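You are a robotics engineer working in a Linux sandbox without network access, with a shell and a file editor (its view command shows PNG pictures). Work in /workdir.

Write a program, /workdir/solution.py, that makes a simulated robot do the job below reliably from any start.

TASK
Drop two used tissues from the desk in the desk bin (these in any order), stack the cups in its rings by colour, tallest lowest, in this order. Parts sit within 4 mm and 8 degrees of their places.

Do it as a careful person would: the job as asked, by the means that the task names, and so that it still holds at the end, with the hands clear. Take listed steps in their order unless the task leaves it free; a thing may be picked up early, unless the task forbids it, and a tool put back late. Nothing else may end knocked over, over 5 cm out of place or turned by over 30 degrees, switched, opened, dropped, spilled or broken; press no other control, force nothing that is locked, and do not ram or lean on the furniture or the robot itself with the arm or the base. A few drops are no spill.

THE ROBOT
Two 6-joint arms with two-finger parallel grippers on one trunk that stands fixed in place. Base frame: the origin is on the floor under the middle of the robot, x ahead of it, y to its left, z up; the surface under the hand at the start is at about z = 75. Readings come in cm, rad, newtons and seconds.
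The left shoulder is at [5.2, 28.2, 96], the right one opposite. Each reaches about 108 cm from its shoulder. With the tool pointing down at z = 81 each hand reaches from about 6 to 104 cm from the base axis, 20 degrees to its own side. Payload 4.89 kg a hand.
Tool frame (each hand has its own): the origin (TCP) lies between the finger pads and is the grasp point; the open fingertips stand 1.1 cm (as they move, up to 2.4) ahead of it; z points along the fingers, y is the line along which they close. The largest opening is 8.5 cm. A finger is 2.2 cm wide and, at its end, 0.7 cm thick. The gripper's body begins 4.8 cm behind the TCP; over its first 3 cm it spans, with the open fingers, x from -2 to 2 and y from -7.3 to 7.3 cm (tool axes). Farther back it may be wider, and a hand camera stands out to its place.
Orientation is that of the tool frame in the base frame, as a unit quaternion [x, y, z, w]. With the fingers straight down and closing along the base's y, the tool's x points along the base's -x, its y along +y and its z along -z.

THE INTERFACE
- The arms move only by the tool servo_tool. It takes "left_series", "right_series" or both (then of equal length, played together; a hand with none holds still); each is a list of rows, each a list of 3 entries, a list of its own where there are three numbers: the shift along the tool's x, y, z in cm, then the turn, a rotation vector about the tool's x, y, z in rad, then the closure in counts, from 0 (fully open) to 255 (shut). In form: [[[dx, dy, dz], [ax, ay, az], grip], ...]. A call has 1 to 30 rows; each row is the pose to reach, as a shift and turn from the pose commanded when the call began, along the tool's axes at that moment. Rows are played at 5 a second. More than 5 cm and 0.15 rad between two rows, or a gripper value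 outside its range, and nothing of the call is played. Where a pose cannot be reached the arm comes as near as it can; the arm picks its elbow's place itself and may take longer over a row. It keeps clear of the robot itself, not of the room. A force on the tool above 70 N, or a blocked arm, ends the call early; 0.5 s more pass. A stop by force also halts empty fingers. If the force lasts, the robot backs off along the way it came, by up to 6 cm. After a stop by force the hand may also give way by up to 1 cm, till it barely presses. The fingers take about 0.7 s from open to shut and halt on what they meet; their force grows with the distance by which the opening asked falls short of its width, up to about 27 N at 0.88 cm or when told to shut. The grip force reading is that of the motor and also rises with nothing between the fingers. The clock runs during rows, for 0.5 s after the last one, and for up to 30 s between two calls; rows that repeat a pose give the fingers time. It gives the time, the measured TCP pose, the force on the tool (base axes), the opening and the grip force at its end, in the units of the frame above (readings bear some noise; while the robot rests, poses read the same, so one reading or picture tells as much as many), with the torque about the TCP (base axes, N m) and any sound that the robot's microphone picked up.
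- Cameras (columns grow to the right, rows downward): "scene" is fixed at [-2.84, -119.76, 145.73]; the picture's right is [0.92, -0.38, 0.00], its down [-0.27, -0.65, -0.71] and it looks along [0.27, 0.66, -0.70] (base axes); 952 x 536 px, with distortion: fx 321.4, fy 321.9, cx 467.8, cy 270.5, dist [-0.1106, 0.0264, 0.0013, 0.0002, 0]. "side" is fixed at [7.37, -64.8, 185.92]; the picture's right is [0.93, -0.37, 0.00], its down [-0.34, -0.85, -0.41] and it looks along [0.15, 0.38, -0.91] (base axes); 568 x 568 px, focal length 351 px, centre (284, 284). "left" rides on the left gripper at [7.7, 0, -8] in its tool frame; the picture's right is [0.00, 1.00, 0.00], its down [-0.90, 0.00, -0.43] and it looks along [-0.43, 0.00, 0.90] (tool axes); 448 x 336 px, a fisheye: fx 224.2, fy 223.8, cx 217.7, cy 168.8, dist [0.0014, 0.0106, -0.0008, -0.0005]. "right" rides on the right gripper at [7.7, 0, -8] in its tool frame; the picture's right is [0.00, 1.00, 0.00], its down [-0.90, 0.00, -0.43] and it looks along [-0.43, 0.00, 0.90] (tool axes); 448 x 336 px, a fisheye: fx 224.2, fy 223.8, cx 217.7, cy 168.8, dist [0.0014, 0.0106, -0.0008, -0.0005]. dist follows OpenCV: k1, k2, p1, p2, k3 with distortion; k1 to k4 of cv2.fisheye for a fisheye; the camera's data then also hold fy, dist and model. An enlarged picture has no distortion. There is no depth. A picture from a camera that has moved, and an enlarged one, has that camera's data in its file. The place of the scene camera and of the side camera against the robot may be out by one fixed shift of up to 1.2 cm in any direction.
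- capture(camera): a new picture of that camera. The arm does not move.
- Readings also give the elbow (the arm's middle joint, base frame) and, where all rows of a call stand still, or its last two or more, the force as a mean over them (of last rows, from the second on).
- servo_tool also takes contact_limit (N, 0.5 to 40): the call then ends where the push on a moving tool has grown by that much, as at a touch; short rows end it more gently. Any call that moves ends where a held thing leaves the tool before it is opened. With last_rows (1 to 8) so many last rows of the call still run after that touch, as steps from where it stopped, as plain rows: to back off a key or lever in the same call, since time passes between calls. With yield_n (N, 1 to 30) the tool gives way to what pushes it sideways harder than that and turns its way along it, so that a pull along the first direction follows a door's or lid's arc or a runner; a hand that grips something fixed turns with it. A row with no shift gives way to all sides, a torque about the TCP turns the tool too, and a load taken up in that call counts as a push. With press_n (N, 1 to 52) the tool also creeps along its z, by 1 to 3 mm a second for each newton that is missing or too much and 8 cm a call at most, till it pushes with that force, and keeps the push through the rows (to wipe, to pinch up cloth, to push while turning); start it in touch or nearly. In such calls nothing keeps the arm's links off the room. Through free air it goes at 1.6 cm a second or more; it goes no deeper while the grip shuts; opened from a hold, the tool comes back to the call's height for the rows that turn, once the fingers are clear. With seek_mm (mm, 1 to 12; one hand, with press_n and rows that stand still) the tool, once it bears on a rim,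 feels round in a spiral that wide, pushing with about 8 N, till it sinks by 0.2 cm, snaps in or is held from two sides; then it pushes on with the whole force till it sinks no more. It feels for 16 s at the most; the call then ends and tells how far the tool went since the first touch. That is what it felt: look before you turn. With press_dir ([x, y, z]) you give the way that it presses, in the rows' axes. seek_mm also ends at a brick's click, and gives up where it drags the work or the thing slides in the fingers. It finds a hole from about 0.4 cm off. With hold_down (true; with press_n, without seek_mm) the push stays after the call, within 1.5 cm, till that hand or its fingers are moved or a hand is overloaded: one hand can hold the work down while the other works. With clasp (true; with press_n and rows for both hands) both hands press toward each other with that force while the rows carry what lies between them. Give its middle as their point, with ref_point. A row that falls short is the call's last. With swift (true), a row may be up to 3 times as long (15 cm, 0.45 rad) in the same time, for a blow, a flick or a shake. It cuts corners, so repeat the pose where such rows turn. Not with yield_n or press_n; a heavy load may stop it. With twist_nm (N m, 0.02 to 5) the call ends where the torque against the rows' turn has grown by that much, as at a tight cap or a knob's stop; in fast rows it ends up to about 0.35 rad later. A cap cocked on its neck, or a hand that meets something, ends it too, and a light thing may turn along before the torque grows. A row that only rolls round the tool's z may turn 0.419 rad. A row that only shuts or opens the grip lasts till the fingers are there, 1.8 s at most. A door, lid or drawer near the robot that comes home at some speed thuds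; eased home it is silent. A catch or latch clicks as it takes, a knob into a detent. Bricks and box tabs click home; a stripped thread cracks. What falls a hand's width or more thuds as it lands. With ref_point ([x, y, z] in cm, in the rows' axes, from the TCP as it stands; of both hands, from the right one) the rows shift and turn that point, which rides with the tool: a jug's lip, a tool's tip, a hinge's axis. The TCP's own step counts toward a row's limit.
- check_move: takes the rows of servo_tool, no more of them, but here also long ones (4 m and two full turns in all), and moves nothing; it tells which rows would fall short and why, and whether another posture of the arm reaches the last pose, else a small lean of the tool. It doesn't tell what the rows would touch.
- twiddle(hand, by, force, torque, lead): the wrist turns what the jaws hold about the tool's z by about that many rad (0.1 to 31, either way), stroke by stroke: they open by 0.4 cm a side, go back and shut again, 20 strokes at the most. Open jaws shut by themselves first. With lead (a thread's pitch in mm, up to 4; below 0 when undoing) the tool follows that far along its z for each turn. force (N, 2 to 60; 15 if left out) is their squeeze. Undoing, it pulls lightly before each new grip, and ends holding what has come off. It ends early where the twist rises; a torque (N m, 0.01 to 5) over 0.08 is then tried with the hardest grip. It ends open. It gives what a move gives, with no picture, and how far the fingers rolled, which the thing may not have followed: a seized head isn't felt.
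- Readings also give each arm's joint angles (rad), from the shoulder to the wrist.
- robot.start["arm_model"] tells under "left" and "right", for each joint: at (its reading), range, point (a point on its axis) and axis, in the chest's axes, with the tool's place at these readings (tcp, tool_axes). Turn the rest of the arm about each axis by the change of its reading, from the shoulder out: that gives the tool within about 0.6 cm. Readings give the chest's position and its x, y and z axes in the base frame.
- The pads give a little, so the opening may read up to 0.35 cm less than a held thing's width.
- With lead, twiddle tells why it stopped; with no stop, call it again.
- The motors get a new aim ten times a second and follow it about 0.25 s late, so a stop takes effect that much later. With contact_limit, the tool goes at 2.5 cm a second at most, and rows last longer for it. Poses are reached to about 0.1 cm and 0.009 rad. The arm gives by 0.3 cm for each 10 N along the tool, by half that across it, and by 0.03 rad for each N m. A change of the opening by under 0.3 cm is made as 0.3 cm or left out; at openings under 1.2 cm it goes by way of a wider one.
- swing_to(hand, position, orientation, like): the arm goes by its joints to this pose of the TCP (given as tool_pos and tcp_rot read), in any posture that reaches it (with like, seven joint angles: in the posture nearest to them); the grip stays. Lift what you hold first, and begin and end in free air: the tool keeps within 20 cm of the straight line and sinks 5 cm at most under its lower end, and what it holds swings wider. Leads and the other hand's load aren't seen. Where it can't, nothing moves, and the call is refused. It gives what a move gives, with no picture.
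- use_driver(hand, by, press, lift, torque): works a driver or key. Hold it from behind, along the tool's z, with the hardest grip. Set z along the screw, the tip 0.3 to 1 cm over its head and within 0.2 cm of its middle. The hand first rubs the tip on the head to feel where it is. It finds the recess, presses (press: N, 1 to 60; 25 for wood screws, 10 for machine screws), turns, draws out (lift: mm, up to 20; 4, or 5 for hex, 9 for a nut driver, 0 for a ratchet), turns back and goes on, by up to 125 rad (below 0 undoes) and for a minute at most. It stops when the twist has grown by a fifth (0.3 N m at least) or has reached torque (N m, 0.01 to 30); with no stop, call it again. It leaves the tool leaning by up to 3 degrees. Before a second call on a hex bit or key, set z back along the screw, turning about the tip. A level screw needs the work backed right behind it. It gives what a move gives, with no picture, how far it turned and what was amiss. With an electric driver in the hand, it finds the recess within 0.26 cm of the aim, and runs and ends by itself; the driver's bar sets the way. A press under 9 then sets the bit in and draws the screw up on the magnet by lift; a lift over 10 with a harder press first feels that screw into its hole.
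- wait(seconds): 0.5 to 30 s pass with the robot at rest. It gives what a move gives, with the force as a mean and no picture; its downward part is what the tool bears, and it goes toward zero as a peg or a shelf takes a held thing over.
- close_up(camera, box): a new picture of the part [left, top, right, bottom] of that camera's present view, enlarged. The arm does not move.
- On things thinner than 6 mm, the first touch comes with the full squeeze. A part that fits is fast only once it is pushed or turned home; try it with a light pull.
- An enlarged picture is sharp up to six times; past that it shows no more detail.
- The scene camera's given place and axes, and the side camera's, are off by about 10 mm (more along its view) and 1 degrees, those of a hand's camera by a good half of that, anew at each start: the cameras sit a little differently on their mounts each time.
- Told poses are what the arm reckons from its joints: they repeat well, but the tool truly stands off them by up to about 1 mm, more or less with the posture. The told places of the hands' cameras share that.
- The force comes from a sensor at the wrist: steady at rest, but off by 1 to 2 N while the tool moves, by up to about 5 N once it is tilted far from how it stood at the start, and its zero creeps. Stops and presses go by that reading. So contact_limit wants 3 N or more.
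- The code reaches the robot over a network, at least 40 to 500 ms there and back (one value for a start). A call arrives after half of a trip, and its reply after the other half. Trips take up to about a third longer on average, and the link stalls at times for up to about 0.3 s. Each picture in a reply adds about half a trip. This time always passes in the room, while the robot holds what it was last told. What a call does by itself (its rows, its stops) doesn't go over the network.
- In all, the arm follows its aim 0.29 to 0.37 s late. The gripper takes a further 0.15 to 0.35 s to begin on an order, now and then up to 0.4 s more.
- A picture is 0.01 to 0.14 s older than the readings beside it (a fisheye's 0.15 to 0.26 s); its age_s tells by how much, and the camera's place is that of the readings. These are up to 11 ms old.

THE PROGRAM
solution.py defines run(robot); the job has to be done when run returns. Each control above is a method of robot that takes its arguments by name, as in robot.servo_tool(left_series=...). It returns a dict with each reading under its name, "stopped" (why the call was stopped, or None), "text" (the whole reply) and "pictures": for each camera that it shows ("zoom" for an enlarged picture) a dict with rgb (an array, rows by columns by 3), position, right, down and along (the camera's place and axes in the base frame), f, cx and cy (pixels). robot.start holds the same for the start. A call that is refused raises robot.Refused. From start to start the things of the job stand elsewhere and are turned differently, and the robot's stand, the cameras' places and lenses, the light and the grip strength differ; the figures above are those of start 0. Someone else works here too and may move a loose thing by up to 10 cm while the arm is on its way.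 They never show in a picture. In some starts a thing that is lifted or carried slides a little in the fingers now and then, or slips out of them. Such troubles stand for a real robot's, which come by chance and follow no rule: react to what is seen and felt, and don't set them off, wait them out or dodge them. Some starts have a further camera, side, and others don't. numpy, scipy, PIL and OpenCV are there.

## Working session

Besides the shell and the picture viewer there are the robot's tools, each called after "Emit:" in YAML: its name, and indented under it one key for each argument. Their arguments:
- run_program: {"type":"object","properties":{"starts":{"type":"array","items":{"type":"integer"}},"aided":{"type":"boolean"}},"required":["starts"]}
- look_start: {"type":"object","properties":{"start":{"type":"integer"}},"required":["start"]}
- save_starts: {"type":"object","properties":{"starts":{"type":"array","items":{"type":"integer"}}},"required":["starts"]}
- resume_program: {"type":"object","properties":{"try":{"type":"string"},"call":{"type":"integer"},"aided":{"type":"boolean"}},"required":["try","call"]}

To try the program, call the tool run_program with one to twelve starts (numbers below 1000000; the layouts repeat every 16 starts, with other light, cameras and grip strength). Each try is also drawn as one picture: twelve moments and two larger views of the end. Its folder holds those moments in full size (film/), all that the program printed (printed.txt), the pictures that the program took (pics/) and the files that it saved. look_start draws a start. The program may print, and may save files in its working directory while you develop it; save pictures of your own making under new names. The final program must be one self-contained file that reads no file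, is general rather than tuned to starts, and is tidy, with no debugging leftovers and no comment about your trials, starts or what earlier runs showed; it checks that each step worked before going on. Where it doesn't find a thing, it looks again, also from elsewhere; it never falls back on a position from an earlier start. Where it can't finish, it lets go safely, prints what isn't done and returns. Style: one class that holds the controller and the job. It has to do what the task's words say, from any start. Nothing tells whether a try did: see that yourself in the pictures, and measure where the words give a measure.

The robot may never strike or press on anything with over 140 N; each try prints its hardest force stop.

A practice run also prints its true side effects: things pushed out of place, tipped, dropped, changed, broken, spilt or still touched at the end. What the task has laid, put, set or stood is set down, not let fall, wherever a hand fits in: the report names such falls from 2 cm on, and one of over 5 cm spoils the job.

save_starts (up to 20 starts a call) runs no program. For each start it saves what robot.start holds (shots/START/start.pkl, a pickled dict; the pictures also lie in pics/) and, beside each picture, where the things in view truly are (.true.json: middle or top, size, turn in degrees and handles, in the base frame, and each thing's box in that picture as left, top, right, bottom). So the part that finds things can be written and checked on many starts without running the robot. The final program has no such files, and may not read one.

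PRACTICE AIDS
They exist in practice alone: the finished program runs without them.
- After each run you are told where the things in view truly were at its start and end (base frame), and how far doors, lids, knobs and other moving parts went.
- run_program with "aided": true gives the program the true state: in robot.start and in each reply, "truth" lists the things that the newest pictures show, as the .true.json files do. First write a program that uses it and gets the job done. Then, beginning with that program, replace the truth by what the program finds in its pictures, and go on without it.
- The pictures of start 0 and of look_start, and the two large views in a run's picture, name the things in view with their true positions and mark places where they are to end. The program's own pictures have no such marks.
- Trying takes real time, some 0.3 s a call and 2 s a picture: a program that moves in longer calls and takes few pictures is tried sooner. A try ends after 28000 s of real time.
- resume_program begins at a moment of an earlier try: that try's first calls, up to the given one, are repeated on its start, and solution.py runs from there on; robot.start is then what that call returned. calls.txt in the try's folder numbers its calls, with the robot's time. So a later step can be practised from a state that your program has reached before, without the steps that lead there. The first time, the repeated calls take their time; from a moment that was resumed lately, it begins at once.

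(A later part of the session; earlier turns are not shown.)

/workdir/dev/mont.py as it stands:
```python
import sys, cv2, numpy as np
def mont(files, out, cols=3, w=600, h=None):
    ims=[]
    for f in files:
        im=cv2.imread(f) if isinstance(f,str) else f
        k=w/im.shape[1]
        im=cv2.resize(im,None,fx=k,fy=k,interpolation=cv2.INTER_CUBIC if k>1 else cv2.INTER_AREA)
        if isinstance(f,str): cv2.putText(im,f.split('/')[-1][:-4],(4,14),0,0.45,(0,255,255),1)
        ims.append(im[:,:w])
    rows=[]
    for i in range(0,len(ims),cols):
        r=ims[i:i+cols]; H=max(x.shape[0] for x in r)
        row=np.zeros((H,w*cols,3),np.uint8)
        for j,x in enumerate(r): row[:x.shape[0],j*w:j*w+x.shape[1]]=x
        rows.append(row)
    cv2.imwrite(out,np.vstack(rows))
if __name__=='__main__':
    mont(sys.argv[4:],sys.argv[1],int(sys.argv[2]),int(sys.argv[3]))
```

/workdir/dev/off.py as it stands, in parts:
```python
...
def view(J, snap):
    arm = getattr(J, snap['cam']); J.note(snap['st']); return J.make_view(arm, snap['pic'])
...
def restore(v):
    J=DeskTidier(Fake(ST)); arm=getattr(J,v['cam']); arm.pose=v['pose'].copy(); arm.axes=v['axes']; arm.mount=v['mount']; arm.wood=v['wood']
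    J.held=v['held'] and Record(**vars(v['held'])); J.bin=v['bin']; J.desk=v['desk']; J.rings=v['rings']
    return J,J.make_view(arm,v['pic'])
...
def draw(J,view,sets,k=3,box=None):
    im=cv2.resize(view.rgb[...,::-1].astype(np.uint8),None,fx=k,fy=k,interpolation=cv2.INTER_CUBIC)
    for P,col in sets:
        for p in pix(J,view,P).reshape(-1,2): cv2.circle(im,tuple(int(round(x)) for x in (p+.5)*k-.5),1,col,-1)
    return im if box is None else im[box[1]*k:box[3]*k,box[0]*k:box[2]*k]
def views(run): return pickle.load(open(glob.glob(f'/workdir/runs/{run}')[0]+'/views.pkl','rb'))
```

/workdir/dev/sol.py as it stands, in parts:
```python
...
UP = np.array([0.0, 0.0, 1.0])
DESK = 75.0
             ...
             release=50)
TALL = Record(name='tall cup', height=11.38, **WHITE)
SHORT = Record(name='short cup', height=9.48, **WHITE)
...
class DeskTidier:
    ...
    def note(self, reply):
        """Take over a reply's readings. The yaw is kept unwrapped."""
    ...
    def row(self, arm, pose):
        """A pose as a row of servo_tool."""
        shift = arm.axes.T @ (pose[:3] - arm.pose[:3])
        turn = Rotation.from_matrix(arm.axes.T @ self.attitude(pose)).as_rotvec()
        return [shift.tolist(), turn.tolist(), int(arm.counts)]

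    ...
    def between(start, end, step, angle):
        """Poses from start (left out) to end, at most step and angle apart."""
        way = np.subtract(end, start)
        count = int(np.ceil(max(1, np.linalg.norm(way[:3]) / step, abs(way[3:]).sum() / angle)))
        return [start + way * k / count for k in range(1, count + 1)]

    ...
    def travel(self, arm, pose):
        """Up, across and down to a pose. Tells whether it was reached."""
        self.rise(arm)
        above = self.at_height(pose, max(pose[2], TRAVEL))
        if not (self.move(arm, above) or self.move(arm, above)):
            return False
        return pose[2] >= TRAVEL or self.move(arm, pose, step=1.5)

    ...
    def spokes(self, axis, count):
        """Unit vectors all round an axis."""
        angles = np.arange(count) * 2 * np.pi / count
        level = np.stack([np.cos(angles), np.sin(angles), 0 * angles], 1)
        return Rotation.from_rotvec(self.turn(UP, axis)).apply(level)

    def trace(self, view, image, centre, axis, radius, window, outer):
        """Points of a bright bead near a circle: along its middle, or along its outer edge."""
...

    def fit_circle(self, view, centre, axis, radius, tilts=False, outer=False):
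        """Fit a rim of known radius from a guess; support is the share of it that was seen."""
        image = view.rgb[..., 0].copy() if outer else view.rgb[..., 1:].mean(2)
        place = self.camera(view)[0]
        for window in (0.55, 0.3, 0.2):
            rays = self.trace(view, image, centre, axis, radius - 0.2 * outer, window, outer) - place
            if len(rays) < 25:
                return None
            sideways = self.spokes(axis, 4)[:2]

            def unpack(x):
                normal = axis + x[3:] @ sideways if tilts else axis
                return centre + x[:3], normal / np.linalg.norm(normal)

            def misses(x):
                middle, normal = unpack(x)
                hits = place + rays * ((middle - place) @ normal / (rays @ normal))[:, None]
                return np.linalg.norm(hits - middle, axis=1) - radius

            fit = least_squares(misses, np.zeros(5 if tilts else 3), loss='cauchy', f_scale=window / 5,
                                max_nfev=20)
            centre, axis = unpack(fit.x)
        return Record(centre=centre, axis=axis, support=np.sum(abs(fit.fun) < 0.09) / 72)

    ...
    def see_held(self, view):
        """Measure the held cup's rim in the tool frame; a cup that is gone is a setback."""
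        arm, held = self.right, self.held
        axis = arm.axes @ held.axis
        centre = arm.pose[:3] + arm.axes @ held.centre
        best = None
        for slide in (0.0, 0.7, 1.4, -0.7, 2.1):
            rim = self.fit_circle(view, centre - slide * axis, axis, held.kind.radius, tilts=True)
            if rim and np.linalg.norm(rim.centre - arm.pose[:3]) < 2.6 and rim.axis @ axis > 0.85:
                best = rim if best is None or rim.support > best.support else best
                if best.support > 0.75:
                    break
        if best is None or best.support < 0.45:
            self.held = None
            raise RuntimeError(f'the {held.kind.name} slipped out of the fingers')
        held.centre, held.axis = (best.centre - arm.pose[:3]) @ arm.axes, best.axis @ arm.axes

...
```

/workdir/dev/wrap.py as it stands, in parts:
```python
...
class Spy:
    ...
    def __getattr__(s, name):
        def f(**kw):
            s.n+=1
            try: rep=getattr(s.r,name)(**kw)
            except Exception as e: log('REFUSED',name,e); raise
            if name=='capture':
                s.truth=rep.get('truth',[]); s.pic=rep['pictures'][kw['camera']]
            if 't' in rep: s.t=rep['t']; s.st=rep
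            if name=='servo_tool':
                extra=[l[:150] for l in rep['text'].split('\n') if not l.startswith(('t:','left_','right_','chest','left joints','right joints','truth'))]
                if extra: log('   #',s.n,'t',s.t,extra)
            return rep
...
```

View /workdir/v/a.png

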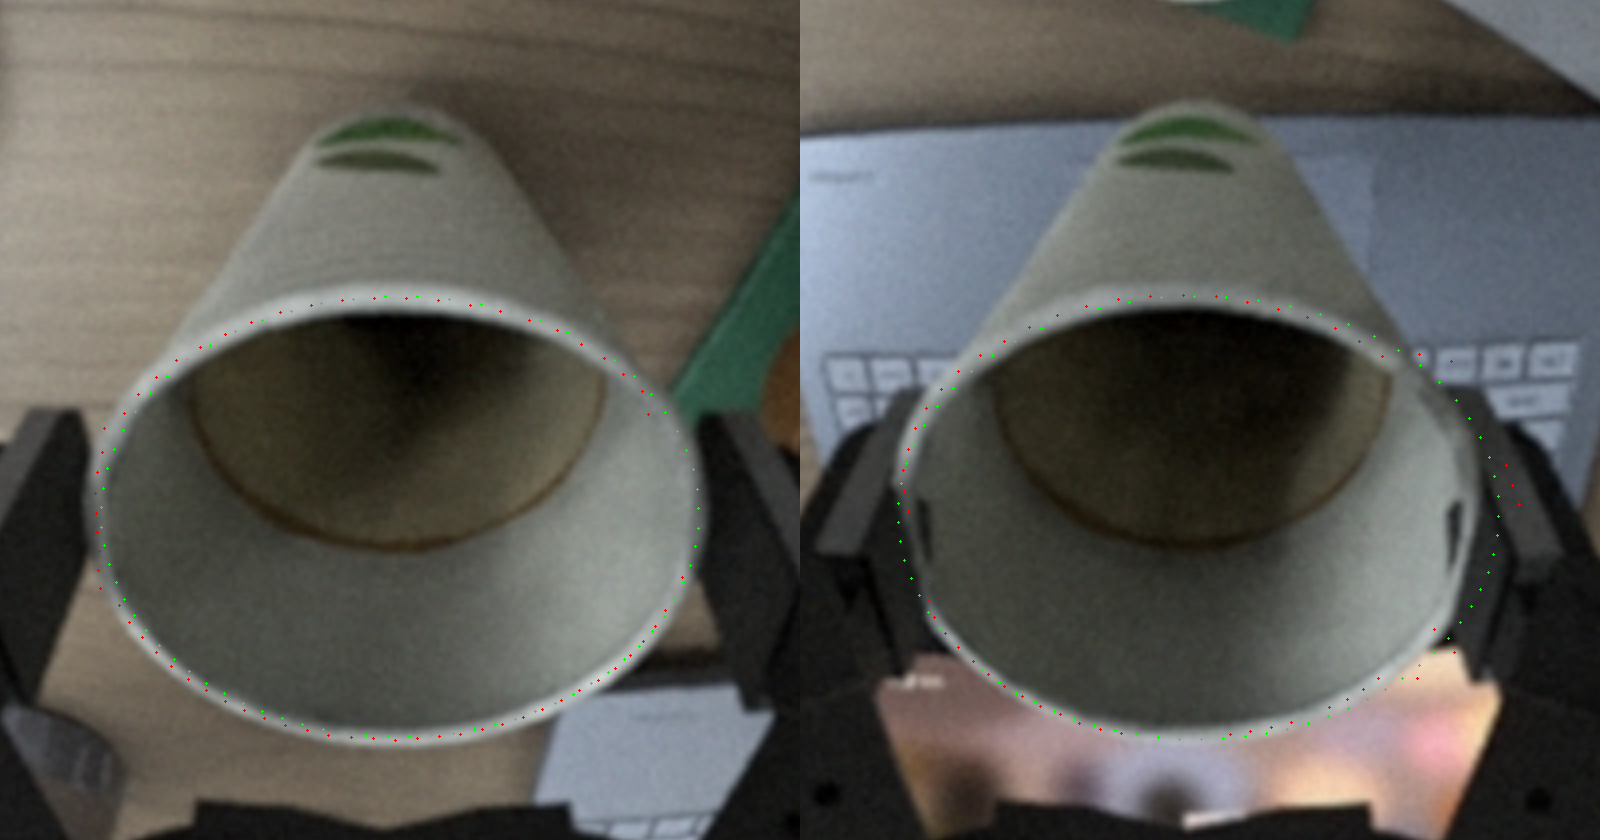

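```bash
cd /workdir; python3 - <<'E'
import re
s=open('dev/sol.py').read()
def rep(a,b,n=1):
    global s
    assert s.count(a)>=1,a
    s=s.replace(a,b)
rep('''    def fit_circle(self, view, centre, axis, radius, tilts=False, outer=False):
        """Fit a rim of known radius from a guess; support is the share of it that was seen."""
''','''    def fit_circle(self, view, centre, axis, radius, gripped=False, outer=False):
        """Fit a rim of known radius from a guess; support is the share of it that was seen.

        A gripped rim may be tilted, and is flattened along the line of the fingers.
        """
        flat = view.arm.axes[:, 1] * gripped
''')
rep("x[3:] @ sideways if tilts else axis","x[3:] @ sideways if gripped else axis")
rep('''                hits = place + rays * ((middle - place) @ normal / (rays @ normal))[:, None]
                return np.linalg.norm(hits - middle, axis=1) - radius
''','''                hits = place - middle + rays * ((middle - place) @ normal / (rays @ normal))[:, None]
                return np.linalg.norm(hits, axis=1) - radius + SQUASH * (hits @ flat / radius) ** 2
''')
rep("np.zeros(5 if tilts else 3)","np.zeros(5 if gripped else 3)")
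rep("tilts=True","gripped=True")
rep("TALL = Record","SQUASH = 0.2                        # by how much each finger dents a gripped rim\nTALL = Record")
open('dev/sol.py','w').write(s)
E
cat > dev/o4.py <<'E'
from off import *
V=views('010_start20')
for e in (0,.15,.2,.25,.3):
    sol.SQUASH=e; out=[]
    for v in V:
        if v['n'] in (90,94):
            J,w=restore(v); t=[t for t in v['truth'] if 'tall' in t['name']][0]; c=np.r_[t['centre'][:2],t['foot_top_z'][1]-.12]
            r=J.fit_circle(w,c,UP,3.7,gripped=True); out.append(f"{(r.centre-c)@v['axes']} {np.degrees(r.axis@v['axes'])[:2].round(1)} {r.support:.2f}")
    print(e,*out)
E
python3 dev/o4.py
```

```text
0 [-0.18 -0.19  0.4 ] [ 2.9 -0.4] 0.78 [ 0.22  0.06 -0.29] [-0.7 -1.7] 0.44
0.15 [ 0.07 -0.17  0.07] [ 0.4 -0.3] 0.78 [-0.06 -0.2   0.11] [ 0.9 -0.2] 0.64
0.2 [ 0.14 -0.17 -0.02] [-0.3 -0.3] 0.78 [ 0.03 -0.19 -0.  ] [-0.  -0.2] 0.58
0.25 [ 0.21 -0.18 -0.12] [-1.  -0.3] 0.75 [ 0.1  -0.19 -0.1 ] [-0.7 -0.2] 0.57
0.3 [ 0.28 -0.17 -0.2 ] [-1.7 -0.3] 0.75 [ 0.15 -0.19 -0.17] [-1.2 -0.1] 0.57
```

```bash
cd /workdir; cat > dev/ed.py <<'E'
class Ed:
    def __init__(s,f='/workdir/dev/sol.py'): s.f=f; s.t=open(f).read()
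    def rep(s,a,b):
        assert s.t.count(a)==1,(s.t.count(a),a)
        s.t=s.t.replace(a,b); return s
    def method(s,name,new):
        import re
        m=re.search(r'(    @staticmethod\n)?    def '+name+r'\(.*?(?=\n\n    (def |@|# ---)|\n\n\ndef )',s.t,re.S); assert m,name
        s.t=s.t[:m.start()]+new.strip('\n')+s.t[m.end():] if new.strip() else s.t[:m.start()]+s.t[m.end()+2:]
        return s
    def save(s): open(s.f,'w').write(s.t)
E
python3 - <<'E'
import sys; sys.path.insert(0,'dev')
from ed import Ed
e=Ed()
e.rep("SQUASH = 0.2 ","SQUASH = 0.17")
e.rep("CAMERA = np","PARKED = np.array([54.0, 29.0, 150.0, 0.0, 0.0, -0.8])      # the left hand, high over the right arm\nCAMERA = np")
e.rep("self.travel(self.left, np.r_[66, self.desk[:, 1].max() - 13, 124, 0, 0, 0])","self.travel(self.left, PARKED)")
e.rep("return min(gaps.min(), 3 * (points[:, 2].min() - DESK))","return gaps.min() if points[:, 2].min() > DESK + 0.2 else -1.0")
e.method('move','''
    def move(self, arm, *poses, step=4.0, **limits):
        """Go through the poses and come to rest. Tells whether the last one was reached."""
        path = [arm.pose]
        for pose in poses:
            path += self.between(path[-1], pose, step, 0.12)
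        while len(path) > 1:
            start, part, path = path[0], path[1:23], path[22:]
            stopped = self.play(arm, part + part[-1:] * (1 if len(path) > 1 else 2), **limits)
            if stopped and 'blocked' in stopped:
                self.play(arm, self.between(arm.pose, start, 2.0, 0.06)[:4])
                raise RuntimeError(f'the {arm.name} arm met something')
            if stopped:
                self.note(self.robot.wait(seconds=0.5))
            miss = part[-1] - arm.pose
            if np.linalg.norm(miss[:3]) > 0.5 or abs(miss[3:]).sum() > 0.03:
                return False
        return True
''')
e.method('pause','''
    def play(self, arm, poses, **limits):
        """One servo call. Gives the reason why it was stopped, or None."""
        reply = self.robot.servo_tool(**{arm.name + '_series': [self.row(arm, p) for p in poses]}, **limits)
        arm.pose = poses[len(poses) // 2]
        self.note(reply)
        return reply['stopped']
''')
e.save()
E
sed -i "s/if extra: log(/if extra and extra!=s.__dict__.get('last'): s.last=extra; log(/" dev/wrap.py
```

```text
(no output)
```

Emit:
run_program:
  starts: [20]
  aided: true

```text
start 20: the program ran to its end; ended at 515 s after 312 calls; force stops 0; side effects: none; picture: runs/011_start20/film.png
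truly, at the start (base frame, cm): used tissue middle [44.0, 44.4, 76.1], its own corners [[38.3, 48.0, 79.3], [38.0, 37.5, 75.2], [51.3, 38.8, 78.4], [51.3, 52.1, 75.0]], 75% lying open; desk bin middle [52.7, 1.0, 79.6], turned -22.0 degrees; used tissue middle [42.9, 26.3, 76.1], its own corners [[34.7, 34.1, 75.0], [38.8, 24.2, 77.0], [49.5, 19.6, 78.5], [47.5, 29.7, 78.3]], 69% lying open; tall used paper cup middle [57.1, -20.6, 80.8], turned 174.0 degrees; short used paper cup middle [41.5, -33.4, 79.8], turned 150.0 degrees; used coffee cup middle [43.9, -21.2, 78.0], turned -69.0 degrees; used coffee cup middle [54.9, -36.7, 78.0], turned -93.0 degrees; used coffee cup middle [44.8, -45.3, 78.0], turned -70.0 degrees; bottle cap middle [80.5, -33.7, 94.0], turned -90.0 degrees; drinking bottle middle [80.5, -33.5, 84.5], turned -90.0 degrees; large notebook middle [67.5, 22.1, 75.2], turned -118.0 degrees; large notebook cover middle [68.7, 22.3, 75.5], turned to -0.0 degrees (shut 0.0, open 175.0); charging plug middle [61.5, -41.9, 75.4], turned 90.0 degrees
truly, at the end (base frame, cm): used tissue middle [47.9, 1.7, 77.4], its own corners [[39.4, 7.2, 76.2], [44.8, -3.5, 79.4], [51.3, -0.8, 76.5], [53.1, 3.5, 77.9]], 43% lying open; desk bin middle [52.7, 1.0, 79.6], turned -22.0 degrees; used tissue middle [48.7, 5.8, 78.7], its own corners [[42.6, 6.7, 81.0], [44.0, -0.4, 79.2], [56.9, 2.7, 80.7], [53.4, 11.1, 76.2]], 48% lying open; tall used paper cup middle [64.6, 1.6, 81.6], turned 170.0 degrees; short used paper cup middle [64.6, 1.6, 85.2], turned 148.0 degrees; used coffee cup middle [60.9, -7.7, 78.8], turned -60.0 degrees; used coffee cup middle [60.3, -7.6, 83.5], turned -79.0 degrees; used coffee cup middle [44.8, -45.3, 78.0], turned -70.0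 degrees; bottle cap middle [80.5, -33.7, 94.0], turned -90.0 degrees; click pad middle [76.8, 2.3, 76.6], slid to -0.0 (shut 0.0, open 0.1); back arrow key middle [82.0, -6.3, 76.6], slid to -0.0 (shut 0.0, open 0.1); second shift key middle [83.9, -9.0, 76.6], slid to -0.0 (shut 0.0, open 0.1); space key middle [81.9, 2.5, 76.6], slid to -0.0 (shut 0.0, open 0.1); enter key middle [85.6, -9.4, 76.6], slid to -0.0 (shut 0.0, open 0.1); drinking bottle middle [80.5, -33.5, 84.5], turned -90.0 degrees; laptop middle [83.3, 1.8, 75.9], turned -89.0 degrees
truly, parts that move: large notebook cover turns from 0 (shut) to 175 (open) degrees: -0 at the start, -0 to -0 on the way, -0 at the end; click pad slides from 0 (shut) to 1 (open) mm: -0 at the start, -0 to -0 on the way, -0 at the end; earbud case lid turns from 0 (shut) to 105 (open) degrees: -0 at the start, -0 to -0 on the way, -0 at the end; small notebook cover turns from 0 (shut) to 175 (open) degrees: -0 at the start, -0 to -0 on the way, -0 at the end; ctrl key slides from 0 (shut) to 1 (open) mm: -0 at the start, -0 to -0 on the way, -0 at the end; fn key slides from 0 (shut) to 1 (open) mm: -0 at the start, -0 to -0 on the way, -0 at the end; space key slides from 0 (shut) to 1 (open) mm: -0 at the start, -0 to -0 on the way, -0 at the end; shift key slides from 0 (shut) to 1 (open) mm: -0 at the start, -0 to -0 on the way, -0 at the end
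Not done: the brown ring holds 1 of its 3 cups.
```

```bash
cd /workdir; cut -c1-200 runs/011_start20/log.txt | sed -n '5,200p'
```

```text
#28 t53 tissues [[43.6, 45.0]] true [[47.9, 2.1, 77.8], [44.0, 44.4, 76.1]]
#30 t54   pose [43.6 45.  77.6] [2. 0. 0.] gap 20.72
#33 t59 tissues [[43.6, 45.0]] true [[47.9, 2.1, 77.8], [44.0, 44.4, 76.1]]
#49 t96 tissues [] true [[47.9, 1.7, 77.4], [48.7, 5.8, 78.7]]
#64 t122 mount [ 0.1   0.25 -0.49] [-0.31 -0.33 -0.04]
#68 t130 bin err [-0.64  0.26] 0.0
#70 t133   ring white level 0 [ 0.56 -0.23] None
#72 t135   ring brown level 0 [ 0.62 -0.26] None
#72 t135 bin err [-0.08 -0.08] 0.4
#75 t139   pose [ 57.  -20.8  85.7] [3. 0. 0.] gap 3.78
#83 t151 TAKE tall cup [ 57.1  -20.71  86.44]
#87 t155   held [ 0.02 -0.1  -0.69] [-0.3 -0.8] z 85.8 open 6.84 1.3 err [-0.07 -0.16  0.03] tilt 0.5 1
#88 t155   pose [64.7  1.6 86.5] [-1.  1. -0.] gap 2.23
#91 t162   held [-0.06 -0.12 -0.62] [ 0.7 -0.7] z 96.0 open 6.84 0.5 err [ 0.18 -0.18 -0.06] tilt 1.0 1
#91 t162   ring white level 0 [0.01 0.02] None
#94 t166   held [-0.01 -0.14 -0.66] [-0.  -1.2] z 98.2 open 6.84 0.8 err [-0.01 -0.08 -0.02] tilt 0.8 1
#98 t175   held [-0.05 -0.18 -0.64] [ 0.8 -1.4] z 86.7 open 6.84 0.5 err [ 0.09 -0.13  0.  ] tilt 0.6 1
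#103 t183   ring white level 1 [-0.13 -0.04] 87.23
#106 t186   pose [ 41.4 -33.5  83.6] [-1.  0.  0.] gap 3.47
#114 t199 TAKE short cup [ 41.45 -33.5   84.57]
#118 t204   held [-0.09 -0.12 -0.61] [0.6 0.1] z 83.9 open 6.88 1.1 err [ 0.02 -0.1   0.03] tilt 0.4 0
#119 t204   pose [64.6  1.7 89.6] [-1. -0.  1.] gap 3.16
#123 t215   held [-0.07 -0.15 -0.23] [0.6 2.9] z 98.8 open 6.88 0.0 err [ 0.07 -0.18  0.06] tilt 2.9 2
#123 t215   ring white level 1 [-0.14 -0.04] 87.23
#126 t219   held [-0.02 -0.16 -0.28] [-0.1  2.3] z 98.9 open 6.88 0.9 err [-0.1  -0.15  0.05] tilt 0.9 1
#129 t225   held [-0.03 -0.18 -0.32] [0.2 2.8] z 90.0 open 6.88 1.0 err [-0.07 -0.14  0.07] tilt 0.6 0
#134 t233   ring white level 2 [-0.15 -0.01] 89.88
#137 t236   pose [ 43.6 -21.4  81.5] [-3.  0.  0.] gap 6.86
#143 t246 SETBACK the coffee cup is no longer where it was
#149 t256 bin err [-0.46  0.07] 0.0
#151 t258   ring white level 2 [ 0.22 -0.06] 89.89
#153 t260   ring brown level 0 [ 0.45 -0.1 ] None
#153 t260 bin err [-0.25 -0.34] 1.3
#156 t264   pose [ 42.4 -29.9  81.2] [-2.  0.  0.] gap 7.35
#164 t277 TAKE coffee cup [ 42.4  -29.95  80.99]
#168 t281   held [-0.13 -0.1   0.39] [2.4 0.4] z 81.1 open 5.59 1.7 err [ 0.22 -0.13 -0.18] tilt 2.6 0
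#169 t281   pose [60.9 -7.7 82.1] [12. -0.  2.] gap 0.21
#173 t290   held [-0.13 -0.13  0.37] [2.1 0.4] z 98.3 open 5.59 1.3 err [ 0.2  -0.11 -0.2 ] tilt 2.5 0
#173 t290   ring brown level 0 [-0.01  0.02] None
#176 t296   held [-0.11 -0.1   0.29] [3.1 2.8] z 98.3 open 5.59 1.1 err [ 0.28 -0.21 -0.04] tilt 2.7 2
   # 179 t 305.2 ['stopped in row 10 (right hand): the held thing left the tool; the commanded pose is now the measured one']
#181 t306   held [-0.54 -0.08 -0.08] [-3.4  0.3] z 83.5 open 5.59 1.3 err [ 0.15 -0.03 -0.21] tilt 7.1 9
#184 t311   held [-0.55 -0.07 -0.1 ] [-3.3  0.7] z 97.8 open 5.59 0.9 err [ 0.21 -0.06 -0.11] tilt 0.5 1
#188 t321   held [-0.58 -0.14 -0.06] [-1.6  0.4] z 81.6 open 5.59 0.8 err [ 0.31 -0.03 -0.15] tilt 1.7 0
#193 t329   ring brown level 1 [-0.17 -0.04] 81.73
#196 t333   pose [ 54.5 -36.6  81.4] [-2.  0.  0.] gap 5.41
#204 t346 TAKE coffee cup [ 54.77 -36.77  80.97]
#208 t351   held [-0.16 -0.1   0.47] [3.2 0.4] z 81.1 open 5.55 2.0 err [ 0.36 -0.17 -0.25] tilt 3.1 0
#209 t351   pose [61.  -7.6 84.5] [-63.  -0.   3.] gap 1.1
#212 t358   held [-0.36 -0.11  0.49] [ 3.1 -0. ] z 96.0 open 5.55 1.5 err [ 0.13 -0.5  -0.25] tilt 3.2 0
#212 t358   ring brown level 1 [-0.17 -0.04] 81.74
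#215 t362   held [-0.36 -0.11  0.52] [ 3.5 -0.1] z 98.4 open 5.55 1.3 err [ 0.15 -0.52 -0.34] tilt 0.7 3
   # 218 t 370.7 ['stopped in row 5 (right hand): the held thing left the tool; the commanded pose is now the measured one']
#220 t372   held [ 0.68 -0.21 -1.46] [-6.7  0.1] z 85.7 open 5.59 2.1 err [-0.34  0.56  0.53] tilt 10.3 17
#223 t376   held [ 0.65 -0.21 -1.43] [-6.3  0.3] z 96.5 open 5.55 1.8 err [-0.45  0.56  0.33] tilt 0.5 7
   # 226 t 385.0 ["stopped in row 6 (right hand): the force on the tool changed by as much as was asked; the commanded pose now lies on the row's line, as far along as t"]
#228 t386   held [ 0.73 -0.22 -1.51] [-7.1  1.4] z 84.1 open 5.55 1.3 err [-0.49  0.51  0.33] tilt 1.1 8
#231 t390   held [ 0.75 -0.14 -1.52] [-7.2  1.5] z 94.1 open 5.55 0.8 err [-0.41  0.56  0.31] tilt 0.2 7
   # 233 t 396.8 ["stopped in row 22 (right hand): the force on the tool changed by as much as was asked; the commanded pose now lies on the row's line, as far along as "]
#235 t398   held [ 0.97 -0.1  -1.78] [-9.8  3.3] z 84.1 open 5.55 1.7 err [-0.57  0.84  0.48] tilt 3.1 9
#235 t398 SETBACK the coffee cup does not go down into its place
#238 t406   held [ 1.06 -0.05 -1.8 ] [-10.2   3.5] z 83.9 open 5.55 0.7 err [-1.13 -0.16  0.5 ] tilt 0.4 6
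   # 240 t 409.9 ["stopped in row 11 (right hand): the force on the tool changed by as much as was asked; the commanded pose now lies on the row's line, as far along as "]
#242 t411   held [-0.17 -0.08 -1.3 ] [-9.8  3.4] z 79.8 open 5.55 1.0 err [ 0.32 -0.09 -0.16] tilt 0.6 1
#245 t415   held [-0.17 -0.08 -1.32] [-9.8  3.3] z 83.9 open 5.55 1.5 err [ 0.31 -0.09 -0.15] tilt 0.1 2
#248 t419   held [-0.16 -0.09 -1.31] [-9.6  3.3] z 79.6 open 5.55 0.9 err [ 0.33 -0.16 -0.18] tilt 0.2 2
#256 t433 bin err [-0.47  0.19] 0.0
#258 t436   ring white level 2 [ 0.22 -0.2 ] 89.94
#260 t438   ring brown level 1 [ 0.53 -0.35] 81.72
#260 t438 bin err [-0.28 -0.58] 2.0
#263 t441   pose [ 54.1 -36.5  81.4] [-2.  0.  0.] gap 4.92
#271 t454 TAKE coffee cup [ 54.25 -36.75  80.97]
#275 t459   held [-0.23 -0.11  0.36] [2.5 0.3] z 81.0 open 5.59 1.3 err [ 0.29 -0.14 -0.21] tilt 2.7 0
#276 t459   pose [60.8 -7.9 84.4] [17. -0.  3.] gap 1.02
#280 t468   held [-0.15 -0.12  0.31] [1.8 0.3] z 98.3 open 5.59 1.5 err [ 0.15 -0.07 -0.17] tilt 1.9 0
#280 t468   ring brown level 1 [-0.   -0.03] 81.76
#283 t473   held [-0.18 -0.07  0.28] [3.6 1.4] z 98.3 open 5.59 1.1 err [ 0.34 -0.07 -0.11] tilt 2.2 2
   # 286 t 481.1 ['stopped in row 5 (right hand): the held thing left the tool; the commanded pose is now the measured one']
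#288 t482   held [ 0.63  0.22 -1.72] [-7.1  1. ] z 85.3 open 5.59 1.0 err [-0.77 -0.16  0.3 ] tilt 10.6 19
#291 t487 SETBACK the coffee cup slipped out of the fingers
#297 t495 bin err [-0.51 -0.06] 0.0
#299 t498   ring white level 2 [0.26 0.04] 89.93
#301 t500 SETBACK the brown ring is not where it was expected
#306 t506 bin err [-0.51 -0.06] 0.0
#308 t509   ring white level 2 [0.29 0.04] 89.94
#310 t511 SETBACK the brown ring is not where it was expected
#312 t515 END cpu 20
```

```bash
cd /workdir; cat > dev/o3.py <<'E'
from off import *
V=views('011_start20'); ims=[]
for v in V:
    if v['n'] in (202,204,208):
        J,w=restore(v); t=min([t for t in v['truth'] if 'coffee' in t['name']],key=lambda t:np.linalg.norm(t['centre']-v['pose'][:3])); c=np.r_[t['centre'][:2],t['foot_top_z'][1]-.12]
        P=J.trace(w,w.rgb[...,1:].mean(2),c,UP,3.06,.3,False)
        print(v['n'],c,v['pose'])
        ims.append(draw(J,w,[(c+J.spokes(UP,72)*3.06,(0,255,0)),(P,(255,0,255))],4,(140,100,300,300)))
mont(ims,'v/a.png',3,640)
E
python3 dev/o3.py
```

```text
202 [ 54.9  -36.7   80.88] [ 54.84 -36.74  84.37  -0.04   0.     0.  ]
204 [ 54.9  -36.7   80.88] [ 54.85 -36.74  81.05  -0.04   0.     0.  ]
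208 [ 54.8  -36.7   80.88] [ 54.85 -36.73  81.1   -0.04   0.     0.  ]
```

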